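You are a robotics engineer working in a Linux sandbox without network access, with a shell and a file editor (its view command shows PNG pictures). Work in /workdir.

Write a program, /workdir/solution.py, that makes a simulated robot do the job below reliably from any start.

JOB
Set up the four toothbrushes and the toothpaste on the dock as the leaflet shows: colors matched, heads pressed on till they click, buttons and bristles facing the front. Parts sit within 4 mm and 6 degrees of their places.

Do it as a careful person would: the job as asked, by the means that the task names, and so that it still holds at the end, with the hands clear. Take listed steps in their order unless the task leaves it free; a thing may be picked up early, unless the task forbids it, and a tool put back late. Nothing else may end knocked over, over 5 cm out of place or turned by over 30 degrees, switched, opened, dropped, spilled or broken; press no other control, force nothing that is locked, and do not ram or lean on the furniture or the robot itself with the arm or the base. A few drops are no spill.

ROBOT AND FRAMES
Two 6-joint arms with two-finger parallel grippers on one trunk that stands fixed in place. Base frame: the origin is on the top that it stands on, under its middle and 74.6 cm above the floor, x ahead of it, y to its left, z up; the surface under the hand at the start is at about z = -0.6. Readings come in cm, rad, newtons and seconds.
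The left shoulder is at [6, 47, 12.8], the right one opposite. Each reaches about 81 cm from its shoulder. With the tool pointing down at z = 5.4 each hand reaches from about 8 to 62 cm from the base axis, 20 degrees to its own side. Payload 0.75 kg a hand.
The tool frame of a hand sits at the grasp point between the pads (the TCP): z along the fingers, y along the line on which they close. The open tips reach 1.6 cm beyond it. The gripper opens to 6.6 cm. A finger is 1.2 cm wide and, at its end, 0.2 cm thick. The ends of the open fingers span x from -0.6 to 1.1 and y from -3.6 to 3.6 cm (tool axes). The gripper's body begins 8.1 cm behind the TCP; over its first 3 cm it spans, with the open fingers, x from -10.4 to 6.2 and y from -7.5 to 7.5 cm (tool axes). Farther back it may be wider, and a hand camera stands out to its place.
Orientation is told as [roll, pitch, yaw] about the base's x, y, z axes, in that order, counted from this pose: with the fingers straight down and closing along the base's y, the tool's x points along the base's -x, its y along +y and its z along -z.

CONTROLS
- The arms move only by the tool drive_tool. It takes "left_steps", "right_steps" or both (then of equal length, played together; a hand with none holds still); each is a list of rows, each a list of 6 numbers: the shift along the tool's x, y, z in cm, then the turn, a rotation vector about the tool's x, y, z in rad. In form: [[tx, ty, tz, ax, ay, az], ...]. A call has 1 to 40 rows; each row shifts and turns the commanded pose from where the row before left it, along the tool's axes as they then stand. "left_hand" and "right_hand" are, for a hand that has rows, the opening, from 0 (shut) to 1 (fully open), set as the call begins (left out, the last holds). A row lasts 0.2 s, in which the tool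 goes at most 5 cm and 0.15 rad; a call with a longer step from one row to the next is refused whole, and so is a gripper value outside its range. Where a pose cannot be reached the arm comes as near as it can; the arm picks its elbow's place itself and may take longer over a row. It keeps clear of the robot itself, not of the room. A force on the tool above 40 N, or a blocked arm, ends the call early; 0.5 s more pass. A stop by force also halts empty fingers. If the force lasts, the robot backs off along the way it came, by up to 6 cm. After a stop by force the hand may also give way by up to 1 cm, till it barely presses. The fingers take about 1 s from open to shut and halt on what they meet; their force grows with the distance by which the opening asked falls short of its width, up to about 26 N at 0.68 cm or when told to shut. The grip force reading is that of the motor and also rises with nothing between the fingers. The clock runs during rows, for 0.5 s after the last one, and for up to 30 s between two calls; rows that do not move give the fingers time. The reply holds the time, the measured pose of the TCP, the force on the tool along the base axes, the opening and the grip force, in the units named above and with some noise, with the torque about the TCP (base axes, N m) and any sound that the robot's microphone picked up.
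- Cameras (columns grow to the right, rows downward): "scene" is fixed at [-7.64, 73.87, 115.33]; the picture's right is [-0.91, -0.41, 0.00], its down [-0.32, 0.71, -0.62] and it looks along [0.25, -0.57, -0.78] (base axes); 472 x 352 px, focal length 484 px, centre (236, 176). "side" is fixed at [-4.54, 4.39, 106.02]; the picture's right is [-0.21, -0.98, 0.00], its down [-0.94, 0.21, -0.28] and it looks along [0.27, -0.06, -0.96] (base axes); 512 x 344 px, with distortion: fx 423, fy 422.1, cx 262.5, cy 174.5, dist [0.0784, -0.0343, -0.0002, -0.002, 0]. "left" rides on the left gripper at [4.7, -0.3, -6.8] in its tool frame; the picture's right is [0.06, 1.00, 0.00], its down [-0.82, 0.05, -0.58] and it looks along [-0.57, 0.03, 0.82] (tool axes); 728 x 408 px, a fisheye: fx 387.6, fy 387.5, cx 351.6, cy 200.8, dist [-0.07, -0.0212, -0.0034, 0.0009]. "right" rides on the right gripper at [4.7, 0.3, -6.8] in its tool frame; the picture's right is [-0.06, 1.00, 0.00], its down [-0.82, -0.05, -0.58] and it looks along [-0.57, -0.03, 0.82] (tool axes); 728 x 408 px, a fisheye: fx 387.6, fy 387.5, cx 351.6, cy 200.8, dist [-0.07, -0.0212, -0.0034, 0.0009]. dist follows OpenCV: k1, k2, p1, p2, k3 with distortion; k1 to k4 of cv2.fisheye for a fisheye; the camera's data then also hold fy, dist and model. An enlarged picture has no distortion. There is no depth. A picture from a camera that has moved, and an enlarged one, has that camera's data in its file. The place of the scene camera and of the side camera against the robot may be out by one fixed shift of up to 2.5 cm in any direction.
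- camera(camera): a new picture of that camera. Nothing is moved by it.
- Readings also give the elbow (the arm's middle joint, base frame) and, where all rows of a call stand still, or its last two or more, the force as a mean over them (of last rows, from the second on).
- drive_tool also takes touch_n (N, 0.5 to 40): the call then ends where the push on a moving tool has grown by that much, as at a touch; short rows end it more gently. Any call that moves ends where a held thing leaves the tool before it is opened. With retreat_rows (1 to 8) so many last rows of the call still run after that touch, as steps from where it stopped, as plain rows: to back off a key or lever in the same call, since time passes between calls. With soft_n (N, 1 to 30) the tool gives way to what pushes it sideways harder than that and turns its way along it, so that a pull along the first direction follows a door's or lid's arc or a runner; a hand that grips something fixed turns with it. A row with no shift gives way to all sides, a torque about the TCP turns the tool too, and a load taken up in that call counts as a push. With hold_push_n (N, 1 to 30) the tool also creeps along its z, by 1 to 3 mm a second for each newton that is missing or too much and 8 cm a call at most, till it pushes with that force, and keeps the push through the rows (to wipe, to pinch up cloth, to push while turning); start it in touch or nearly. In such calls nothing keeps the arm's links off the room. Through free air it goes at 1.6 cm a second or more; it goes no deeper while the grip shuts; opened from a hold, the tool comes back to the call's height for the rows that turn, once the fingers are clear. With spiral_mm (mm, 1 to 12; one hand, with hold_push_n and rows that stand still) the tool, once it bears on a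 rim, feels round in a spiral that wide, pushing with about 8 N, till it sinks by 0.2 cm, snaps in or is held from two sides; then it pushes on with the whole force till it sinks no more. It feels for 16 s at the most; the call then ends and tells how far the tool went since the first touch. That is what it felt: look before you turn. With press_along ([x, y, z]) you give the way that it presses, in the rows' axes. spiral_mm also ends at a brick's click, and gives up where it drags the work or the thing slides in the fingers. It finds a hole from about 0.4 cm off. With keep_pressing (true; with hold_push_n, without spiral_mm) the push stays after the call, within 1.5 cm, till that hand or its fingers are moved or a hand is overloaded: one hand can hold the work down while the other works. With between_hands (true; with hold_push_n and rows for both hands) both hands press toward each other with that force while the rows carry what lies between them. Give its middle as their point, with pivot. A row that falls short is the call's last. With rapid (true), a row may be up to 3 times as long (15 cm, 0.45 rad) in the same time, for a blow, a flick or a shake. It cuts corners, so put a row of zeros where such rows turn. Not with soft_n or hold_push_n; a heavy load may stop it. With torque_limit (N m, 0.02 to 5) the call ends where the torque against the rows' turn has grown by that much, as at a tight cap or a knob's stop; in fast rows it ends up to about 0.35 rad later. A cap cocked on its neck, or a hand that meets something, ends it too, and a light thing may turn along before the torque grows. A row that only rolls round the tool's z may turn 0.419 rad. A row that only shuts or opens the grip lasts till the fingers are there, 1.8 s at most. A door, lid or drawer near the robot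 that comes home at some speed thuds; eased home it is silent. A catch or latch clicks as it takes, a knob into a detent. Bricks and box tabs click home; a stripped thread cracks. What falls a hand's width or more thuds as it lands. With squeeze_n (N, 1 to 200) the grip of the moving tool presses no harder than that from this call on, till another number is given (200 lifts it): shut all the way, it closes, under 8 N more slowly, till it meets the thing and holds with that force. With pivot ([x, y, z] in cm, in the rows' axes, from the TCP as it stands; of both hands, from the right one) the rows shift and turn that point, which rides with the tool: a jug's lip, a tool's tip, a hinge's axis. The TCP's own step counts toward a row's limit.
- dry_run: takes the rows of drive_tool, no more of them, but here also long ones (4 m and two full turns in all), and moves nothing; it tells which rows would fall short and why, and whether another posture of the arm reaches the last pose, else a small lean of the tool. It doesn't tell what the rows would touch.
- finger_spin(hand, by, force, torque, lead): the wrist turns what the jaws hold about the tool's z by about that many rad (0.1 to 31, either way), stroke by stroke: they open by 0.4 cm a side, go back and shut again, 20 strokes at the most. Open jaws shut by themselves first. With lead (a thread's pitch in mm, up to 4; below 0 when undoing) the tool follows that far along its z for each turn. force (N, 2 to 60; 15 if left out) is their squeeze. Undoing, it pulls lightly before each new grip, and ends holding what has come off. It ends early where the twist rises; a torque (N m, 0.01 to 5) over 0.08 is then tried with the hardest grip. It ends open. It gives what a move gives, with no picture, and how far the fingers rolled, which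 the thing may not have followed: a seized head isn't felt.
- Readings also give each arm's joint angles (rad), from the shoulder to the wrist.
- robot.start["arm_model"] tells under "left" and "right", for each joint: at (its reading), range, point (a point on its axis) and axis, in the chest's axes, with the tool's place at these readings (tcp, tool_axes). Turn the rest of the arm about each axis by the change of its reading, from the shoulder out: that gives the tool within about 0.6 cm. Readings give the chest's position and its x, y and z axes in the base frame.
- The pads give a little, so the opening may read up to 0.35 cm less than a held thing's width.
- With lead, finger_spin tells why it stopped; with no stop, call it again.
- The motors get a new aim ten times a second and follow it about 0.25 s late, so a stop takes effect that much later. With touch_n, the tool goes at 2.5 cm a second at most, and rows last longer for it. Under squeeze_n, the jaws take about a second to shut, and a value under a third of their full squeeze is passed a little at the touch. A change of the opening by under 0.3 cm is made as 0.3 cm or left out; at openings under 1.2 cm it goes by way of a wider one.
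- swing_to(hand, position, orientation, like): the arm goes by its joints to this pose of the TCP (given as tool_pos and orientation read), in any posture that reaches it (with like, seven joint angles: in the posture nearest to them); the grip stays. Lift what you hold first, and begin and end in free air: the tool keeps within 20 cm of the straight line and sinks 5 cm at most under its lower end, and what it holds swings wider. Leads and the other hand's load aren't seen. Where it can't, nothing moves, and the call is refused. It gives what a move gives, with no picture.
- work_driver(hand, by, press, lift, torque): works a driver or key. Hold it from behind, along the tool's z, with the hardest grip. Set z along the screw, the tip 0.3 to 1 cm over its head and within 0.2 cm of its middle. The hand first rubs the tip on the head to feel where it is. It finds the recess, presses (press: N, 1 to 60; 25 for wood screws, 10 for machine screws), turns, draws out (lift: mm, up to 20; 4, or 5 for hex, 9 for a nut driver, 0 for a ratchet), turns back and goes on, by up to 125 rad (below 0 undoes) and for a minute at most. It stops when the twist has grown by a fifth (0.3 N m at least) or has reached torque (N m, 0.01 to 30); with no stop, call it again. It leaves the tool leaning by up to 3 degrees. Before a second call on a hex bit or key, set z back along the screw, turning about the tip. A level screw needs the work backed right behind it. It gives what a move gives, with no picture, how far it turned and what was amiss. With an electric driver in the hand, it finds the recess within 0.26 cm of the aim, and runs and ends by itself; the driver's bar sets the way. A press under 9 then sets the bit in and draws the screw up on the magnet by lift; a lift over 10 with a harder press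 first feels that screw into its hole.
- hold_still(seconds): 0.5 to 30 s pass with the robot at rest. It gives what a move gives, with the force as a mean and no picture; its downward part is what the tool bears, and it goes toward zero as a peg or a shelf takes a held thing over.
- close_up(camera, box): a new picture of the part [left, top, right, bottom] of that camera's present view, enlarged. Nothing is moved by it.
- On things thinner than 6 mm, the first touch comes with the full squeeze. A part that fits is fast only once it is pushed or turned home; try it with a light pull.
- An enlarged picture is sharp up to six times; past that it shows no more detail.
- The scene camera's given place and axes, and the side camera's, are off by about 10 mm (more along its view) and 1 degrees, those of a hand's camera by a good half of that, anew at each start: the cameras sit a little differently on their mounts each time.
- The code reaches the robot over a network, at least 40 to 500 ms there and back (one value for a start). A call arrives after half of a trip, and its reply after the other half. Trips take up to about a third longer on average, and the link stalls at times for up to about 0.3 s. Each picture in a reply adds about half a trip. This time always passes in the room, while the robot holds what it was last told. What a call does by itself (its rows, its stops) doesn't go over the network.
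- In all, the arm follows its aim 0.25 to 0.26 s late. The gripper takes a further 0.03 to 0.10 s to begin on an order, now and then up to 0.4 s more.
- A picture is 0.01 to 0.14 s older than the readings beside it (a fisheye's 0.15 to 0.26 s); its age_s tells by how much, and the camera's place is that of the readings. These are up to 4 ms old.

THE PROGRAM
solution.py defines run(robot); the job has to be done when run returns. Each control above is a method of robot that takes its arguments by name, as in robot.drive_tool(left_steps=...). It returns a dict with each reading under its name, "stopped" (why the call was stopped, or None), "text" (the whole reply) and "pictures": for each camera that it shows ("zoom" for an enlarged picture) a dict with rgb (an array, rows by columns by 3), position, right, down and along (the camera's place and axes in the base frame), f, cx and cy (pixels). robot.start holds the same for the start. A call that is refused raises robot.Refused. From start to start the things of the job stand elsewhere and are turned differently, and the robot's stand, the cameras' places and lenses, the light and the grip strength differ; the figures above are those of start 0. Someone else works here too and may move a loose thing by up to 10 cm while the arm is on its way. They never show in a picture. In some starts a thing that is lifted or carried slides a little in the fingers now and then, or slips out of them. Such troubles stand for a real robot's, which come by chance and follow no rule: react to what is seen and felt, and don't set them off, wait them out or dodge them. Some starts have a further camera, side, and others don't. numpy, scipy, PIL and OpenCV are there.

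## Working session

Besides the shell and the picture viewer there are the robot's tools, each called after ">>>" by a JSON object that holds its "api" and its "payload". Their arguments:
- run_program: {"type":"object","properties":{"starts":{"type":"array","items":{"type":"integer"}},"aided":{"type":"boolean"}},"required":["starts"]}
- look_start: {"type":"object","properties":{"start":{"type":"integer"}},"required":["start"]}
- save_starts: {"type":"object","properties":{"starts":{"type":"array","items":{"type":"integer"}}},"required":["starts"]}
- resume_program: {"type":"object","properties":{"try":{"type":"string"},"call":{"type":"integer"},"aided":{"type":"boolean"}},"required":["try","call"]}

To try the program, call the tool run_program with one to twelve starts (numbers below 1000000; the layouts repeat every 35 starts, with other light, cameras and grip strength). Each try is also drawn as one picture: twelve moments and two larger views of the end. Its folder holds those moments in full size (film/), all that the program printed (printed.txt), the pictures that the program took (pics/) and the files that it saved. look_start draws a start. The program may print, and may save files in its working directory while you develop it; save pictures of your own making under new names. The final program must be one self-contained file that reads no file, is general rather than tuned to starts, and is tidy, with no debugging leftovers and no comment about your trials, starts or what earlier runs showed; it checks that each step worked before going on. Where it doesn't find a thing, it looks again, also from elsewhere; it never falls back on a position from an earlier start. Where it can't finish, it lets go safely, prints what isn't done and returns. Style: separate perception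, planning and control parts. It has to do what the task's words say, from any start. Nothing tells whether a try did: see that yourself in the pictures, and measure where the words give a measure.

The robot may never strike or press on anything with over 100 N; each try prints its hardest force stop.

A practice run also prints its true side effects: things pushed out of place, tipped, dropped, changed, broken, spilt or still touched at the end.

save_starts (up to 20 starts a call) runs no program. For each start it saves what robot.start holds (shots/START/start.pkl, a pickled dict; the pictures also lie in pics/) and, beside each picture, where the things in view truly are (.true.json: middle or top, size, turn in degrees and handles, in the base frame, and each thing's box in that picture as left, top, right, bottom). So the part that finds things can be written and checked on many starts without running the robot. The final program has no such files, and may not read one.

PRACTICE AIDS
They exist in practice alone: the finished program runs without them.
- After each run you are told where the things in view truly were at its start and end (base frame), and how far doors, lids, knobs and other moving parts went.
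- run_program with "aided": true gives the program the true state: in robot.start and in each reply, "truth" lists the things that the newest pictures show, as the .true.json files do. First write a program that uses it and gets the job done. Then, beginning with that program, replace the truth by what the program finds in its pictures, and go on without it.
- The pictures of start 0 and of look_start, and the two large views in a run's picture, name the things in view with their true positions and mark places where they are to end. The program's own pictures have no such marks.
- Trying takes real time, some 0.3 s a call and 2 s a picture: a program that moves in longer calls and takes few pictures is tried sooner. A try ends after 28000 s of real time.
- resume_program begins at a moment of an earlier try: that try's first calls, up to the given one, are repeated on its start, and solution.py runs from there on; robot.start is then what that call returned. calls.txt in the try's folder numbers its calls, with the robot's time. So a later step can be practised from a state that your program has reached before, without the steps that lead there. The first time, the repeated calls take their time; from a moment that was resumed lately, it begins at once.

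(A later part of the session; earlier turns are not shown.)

```bash
cd /workdir; wc -l src/*.py; cat src/90_job.py
```

```text
   133 src/00_geometry.py
    76 src/05_arm.py
   145 src/10_shapes.py
   230 src/15_models.py
   104 src/20_view.py
    92 src/30_fit.py
    79 src/35_search.py
   112 src/37_detect.py
    47 src/38_spin.py
    72 src/39_calibration.py
   124 src/50_paths.py
   171 src/55_grasps.py
   192 src/70_control.py
   312 src/80_job.py
   333 src/90_job.py
  2222 total
# ======================================================================================
# The job
# ======================================================================================

class Job(Cell):
    """Takes, places, turns and presses the parts."""

    SQUARE = 2 * DEG

    def spaces_for(self, part):
        handling = HANDLING[part.shape]
        return {side: self.space(arm, hand_balls(handling.opening, handling.width), [part])
                for side, arm in self.arms.items()}

    def route(self, part, stopovers=4):
        return Route(part.shape, self.spaces_for(part), np.array([part.goal] + free_spots(self.scene, stopovers)))

    def take(self, arm, part, tool):
        """Close the fingers on a part, after a last look from close by."""
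        handling, planned, middle = HANDLING[part.shape], part.pose, part.middle
        if abs(arm.width - handling.opening) > 0.3:
            arm.grip(handling.opening)
        self.travel(arm, arm.true.angles(tool @ shift(BACK_OFF)))
        if not self.refit(arm.look(around(part.corners, 0.5)), part, 0.25) or norm(part.middle - middle) > 0.8:
            raise Setback(f'the {part.name} has moved')
        tool = part.pose @ inverse(planned) @ tool
        try:
            self.close_in(arm, tool)
            arm.grip(0, squeeze_n=handling.squeeze)
            LOG('  shut', arm.width, arm.reply[arm.side + '_grasp_force'])
            if abs(arm.width - handling.width) > 0.6:
                raise Setback(f'the fingers missed the {part.name}')
        except Setback:
            arm.grip(handling.opening)
            arm.slide(tool @ shift(BACK_OFF))
            raise
        arm.load, arm.in_hand = part, centred(inverse(arm.tool) @ part.pose)
        arm.stance, arm.hitches = part.shape.stance(part.pose), 0
        part.held, part.pose = True, None

    def close_in(self, arm, tool):
        """Bring the open fingers round a part, without leaning on whatever they may meet."""
        def miss():
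            return apply(tool - arm.tool, PINCH[None])[0]

        arm.slide(tool, pace=0.4)
        if norm(miss()) > 0.9:
            raise Setback('something is in the way of the fingers')
        if norm(miss()) > 0.18:
            arm.come_again(tool[:3, :3] @ BACK_OFF / 2, np.clip(miss(), -0.3, 0.3))
        if norm(miss()) > 0.35:
            arm.slide(up(0.05) @ arm.tool)
        LOG('  at', to_twist(inverse(tool) @ arm.tool))

    def check_hold(self, arm, points=np.zeros((0, 3))):
        """See how the load sits in the fingers; return the view, which also shows the points."""
        part = arm.load
        for margin in (0.5, 3):
            if arm.width < 0.3:
                raise Setback(f'the {part.name} has slipped out')
            view = arm.look(np.vstack([around(apply(arm.load_pose, part.shape.corners), margin), points]))
            fit = fit_in_hand(view, part.shape, arm.tool, arm.in_hand, self.scene.screens())
            LOG('  hold', fit.score, fit.shown, arm.width, to_twist(inverse(arm.tool @ shift(PINCH)) @ fit.pose @ inverse(arm.in_hand) @ shift(PINCH)), DEV.compare(part, fit.pose))
            SHOW('hold', view, (part.shape, fit.pose))
            if fit.score > (0.5 if margin < 1 else 0.4) and fit.shown > 0.1:
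                arm.in_hand = inverse(arm.tool) @ fit.pose
                return view
        raise Setback(f'the {part.name} does not sit well in the fingers')

    def check_seat(self, arm, slack):
        """See the load and as much as shows of its seat in one picture, so that the arm's errors drop out."""
        part = arm.load
        return self.fit_seat(self.check_hold(arm, around(part.mouth, 5 if part.support.shape is DOCK else 0.6)), part, slack)

    def release(self, arm, pose):
        """Let go of the load, which should come to rest in the given pose; back off and see whether it did."""
        part = arm.load
        arm.load, part.held, part.pose = None, False, pose
        arm.grip(HANDLING[part.shape].opening)
        arm.slide(arm.tool @ shift(BACK_OFF))
        if part.shape is COVER and part.sits(2):
            self.look_on_seat(part)
            return
        view = arm.look(around(part.corners, 2))
        if part.support.shape is HANDLE and part.sits(2):
            self.refit(view, part.support, 0.15)
        if not self.refit(view, part, 0.2) and part.pose is not None:
            self.examine(part)

    def pick(self, part):
        self.examine(part)
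        if part.shape in FRONTS and not part.front_known:
            self.find_front(part)
        if part.shape is COVER and tilt_of(part.pose) > 1:
            self.find_open_end(part)
        if self.scene.missing():
            raise Setback(f'something near the {part.name} has moved')
        plan = None
        for stopovers in (0, 4):
            route = self.route(part, stopovers)
            with suppress(Setback):
                plan = route.pick(part, self.scene.ground, anyhow=stopovers > 0)
                if plan[0] < 6.5:
                    break
        if plan is None:
            raise Setback(f'the {part.name} cannot be taken where it is')
        arm, tool = self.arms[plan[1]], plan[2]
        LOG('PICK', part.name, *plan[:2], len(route.poses), 'pitch', np.arcsin(-tool[2, 2]) / DEG, tool[:3, 3], arm.true.angles(tool))
        self.take(arm, part, tool)
        part.clicked = False
        on_brush = arm.load_pose[2, 3] > HANDLE_SHOULDER
        arm.slide(up(HANDLING[part.shape].rise + 1.5 if on_brush else 3.5) @ arm.tool, pace=0.3)
        self.check_hold(arm)
        return arm, route

    def put(self, arm, route, aside=False):
        """Bring the load to its seat, or else to the best spot on the table."""
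        stances = [arm.stance, *(shift(on_axis([0, 1.5, 4])) @ arm.load.shape.stance(arm.load_pose))]
        at_goal, target = route.place(arm.side, arm.in_hand, stances, self.scene.ground, aside)
        LOG('PUT', arm.load.name, at_goal, yaw_of(inverse(arm.load.goal) @ target) / DEG, 'hold', (inverse(arm.in_hand) @ shift(PINCH))[2, 3], 'flipped' * int(arm.in_hand[0, 2] > 0), np.arcsin(-arm.in_hand[2, 2]) / DEG, arm.true.angles(target @ inverse(arm.in_hand)))
        if at_goal:
            target = self.seat(arm, turn(2, yaw_of(target)))
        else:
            self.travel(arm, arm.true.angles(up(2) @ target @ inverse(arm.in_hand)))
            with suppress(Setback):
                self.check_hold(arm)
            arm.slide(up(0.6) @ target @ inverse(arm.in_hand), pace=0.15)
            arm.glide(UPWARD * (target - arm.load_pose)[2, 3])
        self.release(arm, target)

    def seat(self, arm, attitude):
        """Lower the load onto its seat; return its pose there."""
        part, handling = arm.load, HANDLING[arm.load.shape]
        hover, (above, through) = handling.rise + 2, handling.gate

        def tool_for(height):
            return shift(part.over_seat(height)) @ attitude @ inverse(arm.in_hand)

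        self.sight(part.support, part.mouth, near=arm.true.angles(tool_for(hover)))
        if not self.check_seat(arm, 0.25):
            self.examine(part.support)
        self.travel(arm, arm.true.angles(tool_for(hover)))
        self.check_hold(arm)
        safe_height = arm.tool[2, 3]
        try:
            # The camera is least sure of distances, so further tries are spread along its line of sight.
            ahead = unit((arm.load_pose - arm.true.camera(arm.q))[:3, 3] * LEVEL)
            # A cover passes the bristles best when it is a little toward the front.
            middle = -0.16 * part.goal[:3, 1] * (part.shape is COVER)
            for distance in (0, 0.12, -0.12, 0.24, -0.24):
                if tilt_of(arm.load_pose) > 8 * DEG:
                    raise Setback(f'the {part.name} has swung in the fingers')
                aside = middle + ahead * distance + RANDOM.normal(0, 0.07, 3) * LEVEL * (part.setbacks > 0)
                arm.slide(*shift(aside) @ [tool_for(above + 1.5), tool_for(above)], pace=0.2)
                self.line_up(arm, above, aside)
                if self.lower(arm, through) < 0.22:
                    break
            else:
                raise Setback(f'the {part.name} does not go on')
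            for height in handling.halts:
                shortfall = self.lower(arm, height + 0.05)
                if part.shape is COVER and tilt_of(arm.load_pose) > 5 * DEG:
                    arm.slide(tool_for(height + max(shortfall, 0)), pace=0.2)
                if shortfall > 0.4:
                    raise Setback(f'the {part.name} did not go home')
                if part.shape is COVER:
                    self.line_up(arm, height)
        except Setback:
            rise = max(safe_height - arm.tool[2, 3], part.over_seat(hover)[2] - arm.load_pose[2, 3])
            arm.slide(up(rise) @ arm.tool, pace=0.3)
            raise
        return shift(part.over_seat(handling.halts[-1])) @ attitude

    def line_up(self, arm, height, aside=0):
        """Come down to a height over the seat again and again, till the load's foot is seen right there."""
        for allowed in (0.05, 0.06, 0.08, 0.12, np.inf):
            self.check_seat(arm, 0.1)
            miss = arm.load.over_seat(height) + aside - arm.load_pose[:3, 3]
            LOG('  over', miss, aside)
            if norm(miss) > 1:
                raise Setback(f'the {arm.load.name} has slid in the fingers')
            if norm(miss * [1, 1, 0.12]) < allowed:
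                return
            arm.come_again(2.6 * UPWARD, miss)

    def lower(self, arm, height):
        """Go on straight down till the load is at a height over its seat; return by how much it fell short."""
        floor = arm.load.goal[2, 3] + height
        arm.glide(UPWARD * min(floor - arm.load_pose[2, 3], 0))
        self.check_hold(arm)
        LOG('  down', height, (arm.load_pose - arm.load.goal)[:3, 3], 'tilt %.1f' % (tilt_of(arm.load_pose) / DEG), arm.reply[arm.side + '_force'])
        return arm.load_pose[2, 3] - floor

    def twist(self, part):
        """Turn a part on its seat toward the front; a head that is square with its handle is pressed on."""
        angle = -yaw_of(part.offset) if part.front_known or abs(yaw_of(part.offset)) > 0.5 else 1.0
        ready = part.shape is HEAD and abs(angle) < 2 * self.SQUARE + 0.3 * DEG * part.tries
        # A head rubs on its shaft, so it is eased up; if it is wedged there, a push keeps the handle from turning.
        rise = 0 if part.shape is HANDLE or ready else 0.12 if part.offset[2, 3] > 1.2 else -0.3
        side, tool, stroke = plan_twist(self.spaces_for(part), part, angle)
        arm = self.arms[side]
        LOG('TWIST', part.name, side, angle / DEG, stroke / DEG, 'rise', rise, 'z', part.offset[2, 3], 'pitch', np.arcsin(-tool[2, 2]) / DEG, arm.true.angles(tool))
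        self.take(arm, part, tool)
        pose = shift(arm.load_pose[:3, 3]) @ turn(2, yaw_of(arm.load_pose))
        arc = up(rise) @ pose @ turn(2, np.linspace(0, stroke, 2 + int(abs(stroke) / 0.15))) @ inverse(arm.in_hand)
        try:
            arm.slide(*arc, pace=0.6)
            LOG('  turned', to_twist(inverse(pose @ turn(2, stroke)) @ arm.load_pose))
            if ready:
                self.press(arm, arc[-1])
        finally:
            pose[2, 3] = part.goal[2, 3] if part.clicked else arm.load_pose[2, 3]
            self.release(arm, pose @ turn(2, yaw_of(inverse(pose) @ arm.load_pose)))

    def press(self, arm, tool):
        """Press the held head down harder and harder, till it clicks."""
        for force in (6, 12, 16, 20, 23, 26, 29, 32, 35):
            arm.bear_down(up(arm.tool[2, 3] - tool[2, 3]) @ tool, force)
            LOG('  press', force, to_twist(shift(-tool[:3, 3]) @ arm.tool @ inverse(tool) @ shift(tool[:3, 3])), arm.reply[arm.side + '_force'], arm.width, arm.reply.get('heard'))
            if arm.load.clicked or arm.tool[2, 3] < tool[2, 3] - 2:
                break
        arm.bear_down(arm.tool, 0)

    def advance(self, part):
        """Do the next thing that a part needs."""
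        holder = self.holder
        if holder and holder.width < 0.3:
            holder.load.lose(holder.tool[:3, 3])
            holder.load = None
        elif self.scene.uncertain():
            self.search()
        elif holder:
            holder.hitches += 1
            self.put(holder, self.route(holder.load), aside=holder.hitches > 2)
        elif not part.sits(1.8 * (part.shape is HEAD)):
            self.put(*self.pick(part))
        elif part.shape is HANDLE:
            self.square_handle(part)
        elif part.shape is HEAD:
            self.fasten_head(part)
        else:
            part.done = True

    def is_square(self, handle, leeway=1.0):
        return handle.sits() and handle.front_known and abs(yaw_of(handle.offset)) < leeway * self.SQUARE

    def square_handle(self, handle):
        self.find_front(handle)
        handle.done = self.is_square(handle, 1 + handle.tries / 20)
        if not handle.done:
            self.twist(handle)

    def fasten_head(self, head):
        handle = head.support
        self.find_front(handle)
        self.find_front(head)
        LOG('  skew', yaw_of(head.offset) / DEG, 'handle', yaw_of(handle.offset) / DEG, head.front_known, handle.front_known, 'z', head.offset[2, 3])
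        if head.clicked or (head.tries > 10 and head.sits() and abs(yaw_of(head.offset)) < 0.1):
            # The two now turn as one, so they share what angle is left between them.
            skew = np.clip(yaw_of(head.offset), -0.2, 0.2) * head.front_known
            handle.seat = shift(handle.seat[:3, 3]) @ turn(2, -0.4 * skew)
            head.done, handle.done = True, self.is_square(handle)
        else:
            self.twist(head if handle.front_known else handle)

    def do_step(self, parts):
        """Seat the parts of one of the leaflet's steps, the one with the longest way first."""
        places = [part.middle for part in parts if part.pose is not None]
        queue = [part for part in parts if not part.done]
        if not self.scene.missing():
            queue.sort(key=lambda part: -norm(part.goal[:3, 3] - np.mean(places, 0)))
        while queue:
            part = queue[0]
            part.tries += 1
            if part.tries > 40:
                raise Stuck(f'the {part.name} could not be seated')
            try:
                self.advance(part)
            except Setback as setback:
                print(f'Trying anew: {setback}')
                LOG('SETBACK', setback)
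                part.setbacks += 1
                if not part.held:
                    queue.append(queue.pop(0))
            if part.done:
                LOG('DONE', part.name, to_twist(part.offset), DEV.save(self, part.name))
                queue.remove(part)

    def inspect(self):
        """Look over the finished work; what does not pass has to be done again."""
        handles, _, _, covers, pastes = self.scene.steps
        for parts, look in ((handles, self.find_front), (covers, self.look_on_seat), (pastes, self.examine)):
            for part in parts:
                if not self.scene.missing():
                    with suppress(Setback):
                        look(part)
                    part.done = self.is_square(part, 1.6) if part.shape is HANDLE else part.sits()
                    LOG('INSPECT', part.name, part.done, part.sits(9) and to_twist(part.offset))

    def open_steps(self):
        return [parts for parts in self.scene.steps if not all(part.done for part in parts)]

    def do_all(self):
        """Take the leaflet's steps in their order, till the work passes inspection."""
        for _ in range(4):
            while self.open_steps():
                self.do_step(self.open_steps()[0])
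            self.inspect()
            if not self.open_steps():
                return

    def withdraw(self):
        """Set down what is still held, and take both hands away."""
        for _ in range(3):
            with suppress(Setback):
                if self.holder:
                    self.put(self.holder, self.route(self.holder.load), aside=True)
                for arm in self.arms.values():
                    self.park(arm)


def run(robot):
    job = Job(robot)
    try:
        job.wake()
        job.search(job.calibrate())
        job.do_all()
    except (Setback, Stuck) as trouble:
        print(f'Giving up: {trouble}')
    finally:
        job.withdraw()
    left = [part.name for part in job.scene.parts if not part.done]
    print('Not done: ' + ', '.join(left) if left else 'All parts are in their places.')
```

```bash
cd /workdir; cat src/70_control.py src/05_arm.py
```

```text
# ======================================================================================
# Control
# ======================================================================================

class Softness:
    """Tells how far an arm's soft joints stop short of their aims, and learns it better with each move."""

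    # For each joint, in mrad: outright, for each N m of weight, by friction, and by friction for each N m.
    USUAL = np.array([[0, 0, 2, 0], [0, 2.7, 5.2, 1.1], [0, 2.3, 3, 0.8], [0, 10, 2.5, 0], [0, 10, 2.5, 0], [0, 0, 2.4, 0]])

    def __init__(self, kinematics):
        self.kinematics, self.rates = kinematics, self.USUAL / 1000
        self.information = np.eye(4) * (2.5 / (0.3 * self.USUAL + [1.5, 0.01, 0.5, 0.01]))[:, None] ** 2

    def strains(self, q, way):
        elbow, wrist, tool = self.kinematics.links(q[..., None, :] + np.vstack([np.eye(6), np.zeros(6)]) * 1e-4)
        energy = 0.088 * (elbow[..., 2, 3] - tool[..., 2, 0]) + 0.083 * wrist[..., 2, 3] + 0.034 * tool[..., 2, 3]
        torque = (energy[..., :6] - energy[..., 6:]) / 1e-4
        return np.stack(np.broadcast_arrays(1, torque, way, way * np.abs(torque)), -1)

    def aim(self, q, way):
        """The aim that brings joints which go the given ways to the angles q."""
        return q + (self.strains(q, way) * self.rates).sum(-1)

    def learn(self, q, way, shortfall):
        strains = self.strains(q, way)[..., None]
        self.information += strains @ strains.swapaxes(1, 2)
        self.rates += np.linalg.solve(self.information, strains)[..., 0] * np.clip(shortfall, -0.008, 0.008)[:, None]


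class Arm:
    """One arm with its gripper and camera.  `aim` is the commanded pose of its tool, `q` the posture that is read."""

    def __init__(self, robot, side):
        self.robot, self.side = robot, side
        self.lens = robot.start['pictures'][side]
        shoulder = np.add(robot.start['arm_model'][side]['point'][1], robot.start['chest position'])
        self.nominal = Kinematics(shoulder + BASE_HEIGHT[:3, 3], inverse(self.read_tool(robot.start)) @ read_camera(self.lens))
        self.true = self.nominal
        self.aim, self.way, self.softness = None, np.zeros(6), Softness(self.nominal)
        self.white = np.ones(3)
        self.load = self.in_hand = self.stance = None  # what it holds, its pose in the tool's frame, how it rested
        self.hitches = 0                               # how often putting this load down has failed
        self.note(robot.start)

    def read_tool(self, reply):
        pose = shift(reply[f'{self.side}_tool_pos'])
        pose[:3, :3] = Rotation.from_euler('xyz', reply[f'{self.side}_orientation']).as_matrix()
        return BASE_HEIGHT @ pose @ DOWN

    def note(self, reply):
        self.reply = reply
        self.q = self.nominal.angles(self.read_tool(reply))
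        self.width = reply[f'{self.side}_width']
        if self.load and 'snap' in str(reply.get('heard')):
            self.load.clicked = True

    @property
    def tool(self):
        return self.true.tool(self.q)

    @property
    def load_pose(self):
        return self.tool @ self.in_hand

    def take_aim(self):
        """Command the present posture outright: the aim is not known at the start or after a stop."""
        q = self.softness.aim(self.q, 0)
        self.aim = self.nominal.tool(q)
        pose = inverse(BASE_HEIGHT) @ self.aim @ DOWN
        try:
            self.note(self.robot.swing_to(
                hand=self.side, position=pose[:3, 3].tolist(), like=np.insert(q * MIRROR[self.side], 2, 0).tolist(),
                orientation=Rotation.from_matrix(pose[:3, :3]).as_euler('xyz').tolist()))
        except self.robot.Refused:
            self.aim = self.nominal.tool(self.q)

    def send(self, aims, **options):
        """Play the aims, each in one row unless that would be too long."""
        rows = []
        for aim in aims:
            step = to_twist(inverse(self.aim) @ aim)
            for left in range(1 + int(max(norm(step[:3]) / 4.8, norm(step[3:]) / 0.145)), 0, -1):
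                step = to_twist(inverse(self.aim) @ aim) / left
                rows.append(step[:3].round(2).tolist() + step[3:].round(4).tolist())
                self.aim = self.aim @ from_twist(rows[-1])
        for first in range(0, len(rows), 40):
            try:
                self.note(self.robot.drive_tool(**{f'{self.side}_steps': rows[first:first + 40]}, **options))
                reason = self.reply['stopped'] or 'out of reach' * ('out of reach' in self.reply['text'])
            except self.robot.Refused as refusal:
                reason = repr(refusal)
            if reason:
                self.take_aim()
                raise Setback(f'the {self.side} arm was stopped: {reason}')

    def follow(self, path, pace=1.0):
        """Go through the joint angles of a path, easing in and out."""
        path = np.vstack([np.linspace(a, b, 12, endpoint=False) for a, b in zip(path, path[1:])] + [path[-1]])
        poses = self.nominal.tool(path)
        steps = to_twist(inverse(poses[:-1]) @ poses[1:])
        effort = np.max([norm(steps[:, :3]) / 3.6, norm(steps[:, 3:]) / 0.115, np.abs(np.diff(path, axis=0)).max(1) / 0.2], 0)
        progress = np.r_[0, np.cumsum(effort + 1e-9)] / pace
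        count = int(progress[-1] + 3)
        speeds = np.minimum(np.minimum(np.arange(1, count + 1) / 2, (count - 0.5 - np.arange(count)) / 3), 1)
        marks = np.r_[np.cumsum(speeds) / speeds.sum(), 1]
        q = np.array([np.interp(marks * progress[-1], progress, joint) for joint in path.T]).T
        ways, turning_point = [], self.q
        for row in q:
            moved = np.abs(row - turning_point) > 0.001
            self.way = np.where(moved, np.sign(row - turning_point), self.way)
            turning_point = np.where(moved, row, turning_point)
            ways.append(self.way)
        self.send(self.nominal.tool(self.softness.aim(q, np.array(ways))))
        LOG('    short', self.side, pace, ((path[-1] - self.q) * 1000).round().astype(int), self.way.astype(int), (self.true.tool(path[-1]) - self.tool)[:3, 3].round(2))
        self.softness.learn(self.q, self.way, path[-1] - self.q)

    def line(self, *tools):
        """Joint angles along straight lines from the present pose through the given ones."""
        poses = np.vstack([between(a, b, np.linspace(0.2, 1, 5)) for a, b in zip((self.tool,) + tools, tools)])
        path = np.vstack([self.q, self.true.angles(poses)])
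        if not np.abs(np.diff(path, axis=0)).max() < 0.7:
            raise Setback(f'the {self.side} arm cannot go straight there')
        return path

    def slide(self, *tools, pace=0.5):
        self.follow(self.line(*tools), pace)

    def glide(self, *offsets):
        """Shift the aim by one offset after another, slowing toward the end of each."""
        aims = [self.aim]
        for offset in offsets:
            left = np.linspace(1, 0, 4 + int(norm(offset)))[1:] ** 2
            aims += list(shift(np.outer(1 - np.r_[left, 0], offset)) @ aims[-1])
        self.send(aims[1:])

    def come_again(self, retreat, correction):
        """Draw back and come the same way again, a little aside: on a short move alone the joints would stick."""
        self.glide(retreat + correction, -retreat)

    def bear_down(self, tool, force):
        """Aim so that the hand, held in this pose, presses straight down with the force (N)."""
        q = self.true.angles(tool)
        torque = -force * self.true.levers(q, np.zeros(3))[:, 2] / 100
        self.way = np.sign(self.true.angles(up(-0.1) @ tool) - q) * (force > 0)
        aim = self.nominal.tool(self.softness.aim(q, self.way) + Softness.USUAL[:, 1] / 1000 * torque)
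        self.send(between(self.aim, aim, [1 / 3, 2 / 3, 1]))

    def grip(self, opening, **options):
        self.send([self.aim], **{f'{self.side}_hand': float(np.clip(opening / FULL_OPENING, 0, 1))}, **options)

    def balls(self):
        """Balls that cover the hand as it is, with its load."""
        balls = hand_balls(self.width)
        if self.load:
            heights = np.arange(0.35, self.load.shape.height, 1.0)
            balls = np.vstack([balls, np.c_[apply(self.in_hand, on_axis(heights)), self.load.shape.radius(heights)]])
        return balls

    def sees(self, q, points):
        """Which points the camera has in its picture, past the fingers and the load, from each of the postures."""
        window = View({'rgb': np.zeros((114, 142, 3)), 'f': 100, 'cx': 71, 'cy': 57}, self.true.mount, self.white)
        for corners in finger_hulls(self.width) + ([apply(self.in_hand, self.load.shape.corners)] if self.load else []):
            window.paint(window.free, corners, 0)
        return window.shows(apply(inverse(self.true.tool(q)), points))

    def look(self, points=None, breadth=0.54):
        """A view through the hand's camera: enlarged round the points, or else a share of its whole breadth."""
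        height, width = self.lens['rgb'].shape[:2]
        pixels = np.c_[self.lens['cx'] + np.array([-0.5, 0.5]) * breadth * width, [0, height]]
        if points is not None:
            local = apply(inverse(self.true.camera(self.q)), points)
            angle = np.minimum(np.arctan2(norm(local[:, :2]), local[:, 2]), 1.2)
            bent = angle * np.polyval([*self.lens['dist'][::-1], 1], angle ** 2)
            pixels = unit(local[:, :2]) * bent[:, None] * self.lens['f'] + [self.lens['cx'], self.lens['cy']]
        low = np.clip(pixels.min(0) - 8, 0, [width - 80, height - 80])
        high = np.clip(pixels.max(0) + 8, low + 80, [width, height])
        picture = self.robot.close_up(camera=self.side, box=[int(edge) for edge in (*low, *high)])['pictures']['zoom']
        self.q = self.nominal.angles(read_camera(picture) @ inverse(self.nominal.mount))
        view = View(picture, self.true.camera(self.q), self.white)
        for corners in finger_hulls(self.width):
            view.paint(view.free, apply(self.tool, corners), 0, 0.008 * view.f)
        return view


BASE_HEIGHT = up(0.6)


def read_camera(picture):
    pose = shift(picture['position'])
    pose[:3, :3] = Rotation.from_matrix(np.array([picture['right'], picture['down'], picture['along']]).T).as_matrix()
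    return BASE_HEIGHT @ pose
# Joint angles are kept in the right arm's sense; MIRROR turns an arm's readings into that.
SIDES = ('left', 'right')
MIRROR = {'left': np.array([-1, 1, 1, -1, 1, -1]), 'right': np.ones(6)}
# The ranges leave out the stretched elbow and the straight wrist, where the tool cannot be steered.
JOINT_LOW = np.array([-2.0, -1.7, 0.45, -2.95, 0.22, -2.95])
JOINT_HIGH = np.array([2.0, 1.17, 2.95, 2.95, 2.15, 2.95])
UPPER_ARM, FOREARM, HAND_LENGTH = np.array([5.955, 0, 30.0]), 30.0, 19.97
FULL_OPENING = 6.6
PINCH = np.array([0.3, 0, 0.7])  # where the pads hold a thing, in the tool's frame
DOWN = turn(1, np.pi)


class Kinematics:
    """An arm's geometry, with its errors: joint offsets and twists of its base and of its camera's mount."""

    ERROR_SIZES = np.repeat([0.015, 0.05, 0.6, 0.01, 0.6, 0.008], 3)

    def __init__(self, shoulder, mount, errors=np.zeros(18)):
        self.offsets = errors[:6]
        self.base = shift(shoulder) @ from_twist(errors[6:12])
        self.mount = mount @ from_twist(errors[12:])

    def links(self, q):
        """Poses of the elbow, the wrist and the tool for joint readings (... x 6)."""
        q = q + self.offsets
        elbow = self.base @ turn(2, q[..., 0]) @ turn(1, q[..., 1]) @ shift(UPPER_ARM)
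        wrist = elbow @ turn(1, q[..., 2] - np.pi / 2) @ shift([FOREARM, 0, 0]) @ turn(0, q[..., 3])
        tool = wrist @ turn(1, q[..., 4]) @ turn(0, q[..., 5]) @ (turn(1, np.pi / 2) @ up(HAND_LENGTH))
        return elbow, wrist, tool

    def tool(self, q):
        return self.links(q)[2]

    def camera(self, q):
        return self.tool(q) @ self.mount

    def levers(self, q, point):
        """How a point that rides with the tool moves with each joint, in cm per rad."""
        places = apply(self.tool(q + np.vstack([np.eye(6), np.zeros(6)]) * 1e-4), point[None])[:, 0]
        return (places[:6] - places[6]) / 1e-4

    def angles(self, tool):
        """Joint readings for tool poses, with the wrist bent forward; nan if out of reach."""
        tool = inverse(self.base) @ tool
        wrist = tool[..., :3, 3] - HAND_LENGTH * tool[..., :3, 2]
        upper, crook, span = norm(UPPER_ARM), np.arctan2(UPPER_ARM[0], UPPER_ARM[2]), norm(wrist)
        span = np.where((span > 5) & (span < upper + FOREARM), span, np.nan)
        q0 = np.arctan2(wrist[..., 1], wrist[..., 0])
        q1 = (np.arccos(wrist[..., 2] / span) - crook
              - np.arccos((upper ** 2 + span ** 2 - FOREARM ** 2) / (2 * upper * span)))
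        q2 = np.arccos((span ** 2 - upper ** 2 - FOREARM ** 2) / (2 * upper * FOREARM)) + crook
        rest = turn(1, np.pi / 2 - q1 - q2) @ turn(2, -q0) @ tool @ turn(1, -np.pi / 2)
        return np.stack([q0, q1, q2, np.arctan2(rest[..., 1, 0], -rest[..., 2, 0]),
                         np.arccos(np.clip(rest[..., 0, 0], -1, 1)),
                         np.arctan2(rest[..., 0, 1], rest[..., 0, 2])], -1) - self.offsets


def hand_balls(opening, closing=None):
    """Balls (x, y, z, r) in the tool's frame that cover the hand, and its fingertips' way to a smaller opening."""
    finger = np.array([[0, 0.12, 1.42, 0.2], [0.6, 0.12, 1.42, 0.2], [-0.15, 0.3, 0.9, 0.35], [0.65, 0.3, 0.9, 0.35],
                       [-0.35, 0.5, 0.1, 0.5], [0.7, 0.5, 0.1, 0.5], [-0.6, 0.85, -1, 0.75], [0.8, 0.85, -1, 0.75],
                       [-1, 1.3, -2.5, 1.05], [1, 1.3, -2.5, 1.05], [-1.6, 1.65, -4.5, 1.3], [1.9, 1.65, -4.5, 1.3],
                       [-0.9, 1.7, -6.7, 1.4], [1.1, 1.7, -6.7, 1.4]])
    half = np.vstack([finger + [0, opening / 2, 0, 0], finger[:4] + [0, (closing or opening) / 2, 0, 0],
                      [[-0.6, 6.3, -8.9, 1.7], [0.9, 6.3, -8.9, 1.7], [0.1, 3.4, -9, 2.2], [-9.5, 1, -10.9, 2.2]]])
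    middle = [[5.1, 0, -8.2, 1.3], [3.2, 0, -8.5, 1], [-3.2, 0, -10, 2.2], [-6.3, 0, -11.3, 3], [-0.4, 0, -11.3, 3.6],
              [0, 0, -15.5, 3.7], [0, 0, -20, 4]]
    return np.vstack([half, half * [1, -1, 1, 1], middle])


def finger_hulls(opening):
    """Corners of the convex pieces of both fingers, in the tool's frame."""
    slices = [(1.65, -0.25, 0.85, 0, 0.25), (-3.2, -2.3, 2.2, 0.4, 2.5), (-4.6, -2.9, 3.2, 0.5, 2.7),
              (-7.5, -2, 2.3, 0.3, 2.7)]
    return [np.array([[x, side * (y + opening / 2), z] for z, *span in pair for x in span[:2] for y in span[2:]])
            for pair in zip(slices, slices[1:]) for side in (1, -1)]
```

```bash
cd /workdir; cat src/80_job.py
```

```text
# ======================================================================================
# The robot at its table: moving about and looking
# ======================================================================================

ABOVE_ALL = 19.0


class Cell:
    """Moves the arms safely and keeps the scene up to date."""

    REST = np.array([0, -0.7, 1.7, 0, 1.7, 0])

    def __init__(self, robot):
        self.arms = {side: Arm(robot, side) for side in SIDES}
        self.scene = Scene({side: arm.nominal.base[:3, 3] for side, arm in self.arms.items()})

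    @property
    def holder(self):
        return next((arm for arm in self.arms.values() if arm.load), None)

    def space(self, arm, balls=None, without=()):
        """An arm's room; while a thing's place is uncertain, the hand has to stay above all."""
        other = SIDES[1 - SIDES.index(arm.side)]
        solids = self.scene.solids(without) + [(PARKED_ARM, self.scene.bases[other])]
        if self.scene.leaflet.pose is None:
            solids.append((Shape('unseen').box([52, -70, 0], [99, 70, 30]), np.eye(4)))
        return Space(arm.true, solids, arm.balls() if balls is None else balls, ABOVE_ALL * bool(self.scene.uncertain()))

    def screens(self, without):
        """The solids that hide other things, an opaque load among them."""
        loads = [(arm.load.shape, arm.load_pose) for arm in self.arms.values() if arm.load and arm.load.shape is not COVER]
        return self.scene.screens(without) + loads

    def travel(self, arm, q):
        if not in_range(q):
            raise Setback(f'the {arm.side} arm cannot reach there')
        if np.abs(q - arm.q).max() > 0.01:
            for other in self.arms.values():
                if other is not arm:
                    self.park(other)
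            arm.follow(self.space(arm).path(arm.q, q), 0.8 if arm.load else 1)

    def park(self, arm):
        if np.abs(arm.q - self.REST).max() > 0.1:
            arm.follow(self.space(arm).path(arm.q, self.REST))

    def open_wide(self, arm):
        """Take empty fingers out of their camera's way."""
        if not arm.load and arm.width < 6 and self.space(arm, hand_balls(FULL_OPENING)).room(arm.q[None])[0] > 1:
            arm.grip(FULL_OPENING)

    def wake(self):
        """Lift both hands over everything and draw them back."""
        for arm in self.arms.values():
            arm.take_aim()
            arm.grip(FULL_OPENING)
            inward = (arm.true.base - arm.tool)[:3, 3] * [1, 1, 0]
            rise = max(30 - arm.tool[2, 3], 1)
            arm.slide(shift(unit(inward) * max(norm(inward) - 30, 0) + [0, 0, rise]) @ arm.tool, pace=1)

    def calibrate(self):
        """Sight the dock from many sides with each hand, to learn where the hands and cameras truly are.

        Returns the views that were taken."""
        calibration = Calibration({side: arm.nominal for side, arm in self.arms.items()})
        dock, taken, hint = self.scene.dock, [], np.array([31.0, 4, 0])
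        plate = DOCK.probes[:, :2].reshape(-1, 3)
        for side, arm in self.arms.items():
            sightings, whites = calibration.sightings[side], []
            for attempt in range(40):
                if dock.pose is None:
                    targets = hint + RANDOM.normal(0, min(1.5 * attempt, 9), (1, 3)) * [1, 1, 0]
                    q = vantages(self.space(arm), targets, (36, 42), (40, 88))
                    cost = arm.true.camera(q)[:, 2, 2] - 3 * arm.sees(q, around(targets, 12)).mean(1)
                else:
                    q = vantages(self.space(arm), dock.middle[None], (26, 40), (40, 88))
                    cost = (0.5 * norm(q - arm.q) - 25 * arm.sees(q, apply(dock.pose, plate)).mean(1)
                            - np.linalg.slogdet(calibration.doubt(side, q) + calibration.NOISE)[1])
                try:
                    self.travel(arm, q[cheapest(cost + RANDOM.normal(0, 0.3 * (attempt - len(sightings)), len(q)))])
                except Setback:
                    continue
                view = arm.look(breadth=0.74)
                taken.append((view, arm, arm.q))
                fits = [find_large([view], dock, slack=(1.1, 0.06))] if len(sightings) < 3 else []
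                if dock.pose is not None:
                    doubt = calibration.doubt(side, arm.q) + 9 * calibration.NOISE
                    fits.append(fit_shape([view], DOCK, dock.pose, doubt, tries=80))
                fit = max(fits, key=lambda fit: fit.score)
                LOG('cal', side, len(q), fit.score, fit.shown)
                if fit.good(0.5):
                    hint = fit.pose[:3, 3]
                if fit.score > 0.65 and fit.shown > (0.9 if len(sightings) < 3 else 0.6):
                    calibration.add_dock(side, arm.q, view, fit)
                    whites.extend(view.pixels_at(apply(fit.pose, plate)))
                    if len(sightings) == 9:
                        calibration.add_fingertips(side, [view for view, _, _ in taken[-9:]])
                    dock.pose = calibration.dock_pose() if any(calibration.sightings.values()) else None
                    for each in self.arms.values():
                        each.true = calibration.kinematics(each.side)
                if len(sightings) == 9:
                    arm.white[:] = np.median(whites, 0)
                    break
            else:
                raise Setback('the dock was not found')
        for view, arm, q in taken:
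            view.place(arm.true.camera(q))
        LOG('state', calibration.state, 'cost', (calibration.misfits(calibration.state) ** 2).sum() / 2)
        return [view for view, _, _ in taken]

    def search(self, views=()):
        """Look from ever new places, first where the missing things are likeliest, till all are found."""
        scene, views = self.scene, deque(views, 12)
        points = np.pad(grid(*WORK_AREA, 4), ((0, 0), (0, 1)), constant_values=2)
        seen = np.zeros(len(points))
        for count in range(100):
            for thing in scene.missing():
                if thing.support is None and views:
                    fit = find_large(views, thing, scene.screens())
                    LOG('large', thing.name, fit.score, fit.shown)
                    if fit.score > 0.5 and fit.shown > 0.5:
                        scene.set_down(thing, fit.pose)
                elif count % 10 == 0 and thing.lost_near_seat:
                    with suppress(Setback):
                        self.examine(thing.support)
                        self.look_on_seat(thing)
            if not scene.uncertain():
                return
            worth = 0.2 ** seen * sum(np.exp(-norm(points - [30, 0, 0]) / 30) if thing.last_place is None else
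                                      np.exp(-norm((points - thing.last_place)[:, :2]) / 9) for thing in scene.missing())
            with suppress(Setback):
                arm = self.overlook(points, worth)
                views.append(arm.look())
                seen += (arm.sees(arm.q[None], points)[0] * sharpness(points, views[-1].eye)
                         * np.where(hidden(views[-1].eye, points, scene.screens()), 0.5, 1))
                SHOW('search', views[-1], (TRAY, scene.tray.pose), (LEAFLET, scene.leaflet.pose))
                if all(thing in scene.parts for thing in scene.missing()):
                    self.confirm(arm)
                    self.spot(arm, views[-1])
        raise Stuck('not found: ' + ', '.join(thing.name for thing in scene.uncertain()))

    def look_on_seat(self, part):
        """See from low down whether a part is on its seat, and how deep."""
        corners = apply(part.goal, part.shape.corners)
        arm = self.sight(part, corners, degrees=(62, 90))
        self.open_wide(arm)
        view = arm.look(around(corners, 1.5))
        fit = fit_on_seat(view, part, self.scene.screens([part])) if self.fit_seat(view, part, 0.2) else NO_FIT
        LOG('  on seat', part.name, fit.score, fit.shown, fit.pose is not None and (to_twist(inverse(part.goal) @ fit.pose), DEV.compare(part, fit.pose)), 'elev %.0f' % (np.arcsin(unit(view.eye - corners.mean(0))[2]) / DEG))
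        SHOW('refit', view, (part.shape, fit.pose))
        if fit.good(0.4) and part.colour in ('clear', colour_of(view, part.shape, fit.pose)):
            part.pose = fit.pose
        else:
            part.lose(corners.mean(0))

    def fit_seat(self, view, part, slack):
        """Update the pose of a part's support from what a view shows of it near the seat; return whether it did."""
        support = part.support
        stack = [other for other in self.scene.parts if other is part or other.support is support and support.shape is HANDLE]
        doubt = spread(support.pose, shift(part.mouth.mean(0)), slack, [0.004, 0.004, slack / 15 * (support.shape is DOCK)])
        fit = fit_shape([view], SEATS[part.shape], support.pose, doubt, self.screens(stack + [support]))
        LOG('  seat', fit.score, fit.shown, ((fit.pose - part.support.pose) @ part.seat @ up(HANDLING[part.shape].gate[0]))[:3, 3], 'tilt %.1f' % (tilt_of(fit.pose) / DEG), 'eye', view.eye - part.goal[:3, 3])
        SHOW('hold', view, (part.shape, None), (SEATS[part.shape], fit.pose))
        if fit.good(0.08):
            support.pose = fit.pose
        return fit.good(0.08)

    def overlook(self, points, worth):
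        """Bring a camera to where it sees the points that are worth most, and glimpsed parts anew; return its arm."""
        glimpsed = [part for part in self.scene.parts if part.glimpse is not None]
        sides = np.vstack([0 * points] + [part.glimpse for part in glimpsed])
        points = np.vstack([points] + [part.middle for part in glimpsed])
        worth = np.r_[worth / (worth.sum() or 1), np.full(len(glimpsed), 0.03)]
        options = []
        for arm in self.arms.values():
            q = vantages(self.space(arm), RANDOM.choice(points, 200, p=worth / worth.sum()), (28, 42), (45, 75))
            eyes = arm.true.camera(q)[:, None, :3, 3]
            ways = unit(eyes - points)
            anew = ((ways * sides).sum(2) < 0.93) & (ways[..., 2] * norm(sides) < 0.92)
            gain = (arm.sees(q, points) * sharpness(points, eyes) * anew) @ worth
            options += zip(gain * RANDOM.uniform(0.9, 1, len(q)) * (1 - 0.1 * norm(q - arm.q)), [arm] * len(q), q)
        _, arm, q = options[cheapest(np.array([-option[0] for option in options]))[0]]
        self.travel(arm, q)
        self.open_wide(arm)
        return arm

    def confirm(self, arm):
        """Keep or drop the glimpsed parts that a camera now sees from another side."""
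        eye = arm.true.camera(arm.q)[:3, 3]
        for part in self.scene.parts:
            if (part.glimpse is not None and unit(eye - part.middle) @ part.glimpse < 0.96
                    and not end_on(part.shape, part.pose, eye) and arm.sees(arm.q[None], part.corners).mean() > 0.6):
                view = arm.look(around(part.corners, 1))
                fit = fit_again(view, part, self.scene.screens([part]), 0.5, 0.3)
                LOG('  confirm', part.name, fit.score, fit.shown, (fit.pose - part.pose)[:3, 3], DEV.compare(part, fit.pose))
                SHOW('confirm', view, (part.shape, fit.pose))
                if fit.good(0.5):
                    part.pose, part.glimpse = fit.pose, None
                elif fit.shown > 0.6:
                    part.lose(part.last_place)

    def spot(self, arm, view):
        """Look closely wherever a view may show a missing part, and note the parts that are there."""
        scene = self.scene
        for shape in (PASTE, HANDLE, RING, HEAD, COVER):
            kind = [part for part in scene.parts if part.shape is shape and not part.held and not part.done]
            for pose, cov in guesses(view, scene, shape):
                if (all(part.pose is not None for part in kind) or end_on(shape, pose, view.eye)
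                        or overlaps(shape, pose, scene.solids([scene.tray]))):
                    continue
                rough = fit_shape([view], shape, pose, cov, scene.screens(), tries=16)
                if rough.score < (0.42 if shape is COVER and tilt_of(pose) < 1 else 0.52) or rough.shown < 0.65:
                    continue
                close = arm.look(around(apply(rough.pose, shape.corners), 0.5))
                fit = fit_shape([close], shape, rough.pose, cov / 2, scene.screens())
                colour = colour_of(close, shape, fit.pose) if fit.good(0.65) else None
                LOG('  guess', shape.name, tilt_of(pose) > 1, rough.score, fit.score, fit.shown, colour, fit.pose[:3, 3])
                SHOW('guess %s %.2f' % (shape.name, fit.score), close, (shape, fit.pose))
                alike = [part for part in kind if part.colour == colour]
                if alike and not overlaps(shape, fit.pose, scene.solids([scene.tray])):
                    part = min(alike, key=lambda part: part.pose is not None)
                    part.pose, part.front_known = fit.pose, False
                    part.glimpse = unit(view.eye - part.middle)

    def sight(self, thing, points, side=UPWARD, degrees=(0, 180), near=None):
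        """Bring a camera to where it sees points of a thing well, if it can from so many degrees off one side;
        return its arm.  A hand with a load does this itself, and close to the posture `near`."""
        middle, screens, options = points.mean(0), self.scene.screens([thing]), []
        for arm in [self.holder] if self.holder else self.arms.values():
            first, space = arm.q if near is None else near, self.space(arm)
            q = np.vstack([first, vantages(space, middle[None], (16, 28), (15, 85)) if near is None else stand_offs(space, near)])
            eyes = arm.true.camera(q)[:, :3, 3]
            off = np.arccos(unit(eyes - middle) @ unit(side)) / DEG
            cost = ((0.4 if near is None else 2) * norm(q - first) + 8 * (1 - arm.sees(q, points).mean(1))
                    + 0.15 * np.maximum(norm(eyes - middle) - 22, 0) + 0.09 * np.abs(off - np.clip(off, *degrees)))
            options += [(cost[index] + 8 * hidden(eyes[index], points, screens).mean(), arm, q[index])
                        for index in np.argsort(cost)[:30]]
        _, arm, q = min(options, key=lambda option: option[0])
        self.travel(arm, q)
        return arm

    def refit(self, view, thing, slack=0.3):
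        """Update a thing's pose from a view, if it shows there; it is lost if it plainly does not."""
        fit = fit_again(view, thing, self.screens([thing]), slack)
        LOG('  refit', thing.name, fit.score, fit.shown, (fit.pose - thing.pose)[:3, 3], 'tilt %.1f' % (tilt_of(fit.pose) / DEG), DEV.compare(thing, fit.pose))
        SHOW('refit', view, (thing.shape, fit.pose))
        if fit.good(0.25):
            thing.pose = fit.pose
        elif fit.score < 0.3 and fit.shown > 0.7 and not thing.done:
            thing.lose(thing.middle)
        return fit.good(0.25)

    def examine(self, thing):
        """Make sure that a thing, and all that is near it, still is where it was."""
        side, degrees = UPWARD, (25, 48) if tilt_of(thing.pose) < 1 else (0, 25)
        for _ in range(3):
            arm = self.sight(thing, thing.corners, side, degrees)
            self.open_wide(arm)
            nearby = [other for other in self.scene.parts + [self.scene.tray]
                      if other is not thing and other.pose is not None and not other.done
                      and other.shape.distance(apply(inverse(other.pose), thing.middle[None]), 20)[0] < 10]
            if nearby:
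                view = arm.look(around(np.vstack([other.corners for other in nearby]), 1))
                for other in nearby:
                    self.refit(view, other)
            if self.refit(arm.look(around(thing.corners, 1)), thing, 0.5):
                return
            if thing.pose is None:
                break
            side, degrees = np.r_[unit(RANDOM.normal(size=2)), 1], (0, 20)
        else:
            thing.lose(thing.middle)
        raise Setback(f'the {thing.name} is not where it was')

    def find_open_end(self, cover):
        """Look at a lying cover from both ends, to tell which way round it is."""
        views = []
        for sign in (1, -1):
            arm = self.sight(cover, cover.corners, sign * cover.pose[:3, 2] + 0.9 * UPWARD, (0, 10))
            views.append(arm.look(around(cover.corners, 0.5)))
        fits = [[fit_shape([view], COVER, pose, spread(pose, pose, 0.25, 0.02), self.scene.screens()) for view in views]
                for pose in (cover.pose, cover.pose @ up(COVER.height) @ turn(0, np.pi))]
        LOG('  ends', [[round(fit.score, 2) for fit in pair] for pair in fits], [unit(view.eye - cover.middle) @ cover.pose[:3, 2] for view in views])
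        cover.pose = max(fits, key=lambda pair: pair[0].score + pair[1].score)[1].pose

    def find_front(self, part):
        """Turn a handle's or head's pose to where its button or bristles are, as far as they can be seen."""
        shape, stands = part.shape, tilt_of(part.pose) < 1
        evidence, last_eye = np.zeros(len(TURNS)), np.zeros(3)
        for attempt in range(5 if stands else 1):
            side, degrees = UPWARD, (25 * stands, 70)
            if stands and (attempt or part.front_known):
                side, degrees = (0.45 if shape is HANDLE else 2.2) * UPWARD - part.pose[:3, 1], (0, 30)
            arm = self.sight(part, around(apply(part.pose, FRONTS[shape][0]), 0.8), side, degrees)
            view = arm.look(part.corners)
            if norm(view.eye - last_eye) < 1:
                return
            if not self.refit(view, part, 0.15):
                self.examine(part)
                continue
            last_eye = view.eye
            evidence += front_evidence(view, shape, part.colour, part.pose)
            best = np.argmax(evidence + 0.01 * sum(np.roll(evidence, index) for index in range(-8, 9)))
            found = evidence[best] > 0.25
            LOG('  front', attempt, best, evidence[best], evidence[0])
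            if not part.front_known or evidence[0] < -0.5 or (found and 1 < best < len(TURNS) - 1):
                part.pose, evidence, part.front_known = part.pose @ TURNS[best], np.roll(evidence, -best), False
            angle = fine_turn(view, shape, part.pose, self.scene.screens([part])) if found else None
            if angle is not None:
                part.pose, part.front_known = part.pose @ turn(2, angle), True
                LOG('  fine', angle / DEG, DEV.compare(part, part.pose))
                return
```

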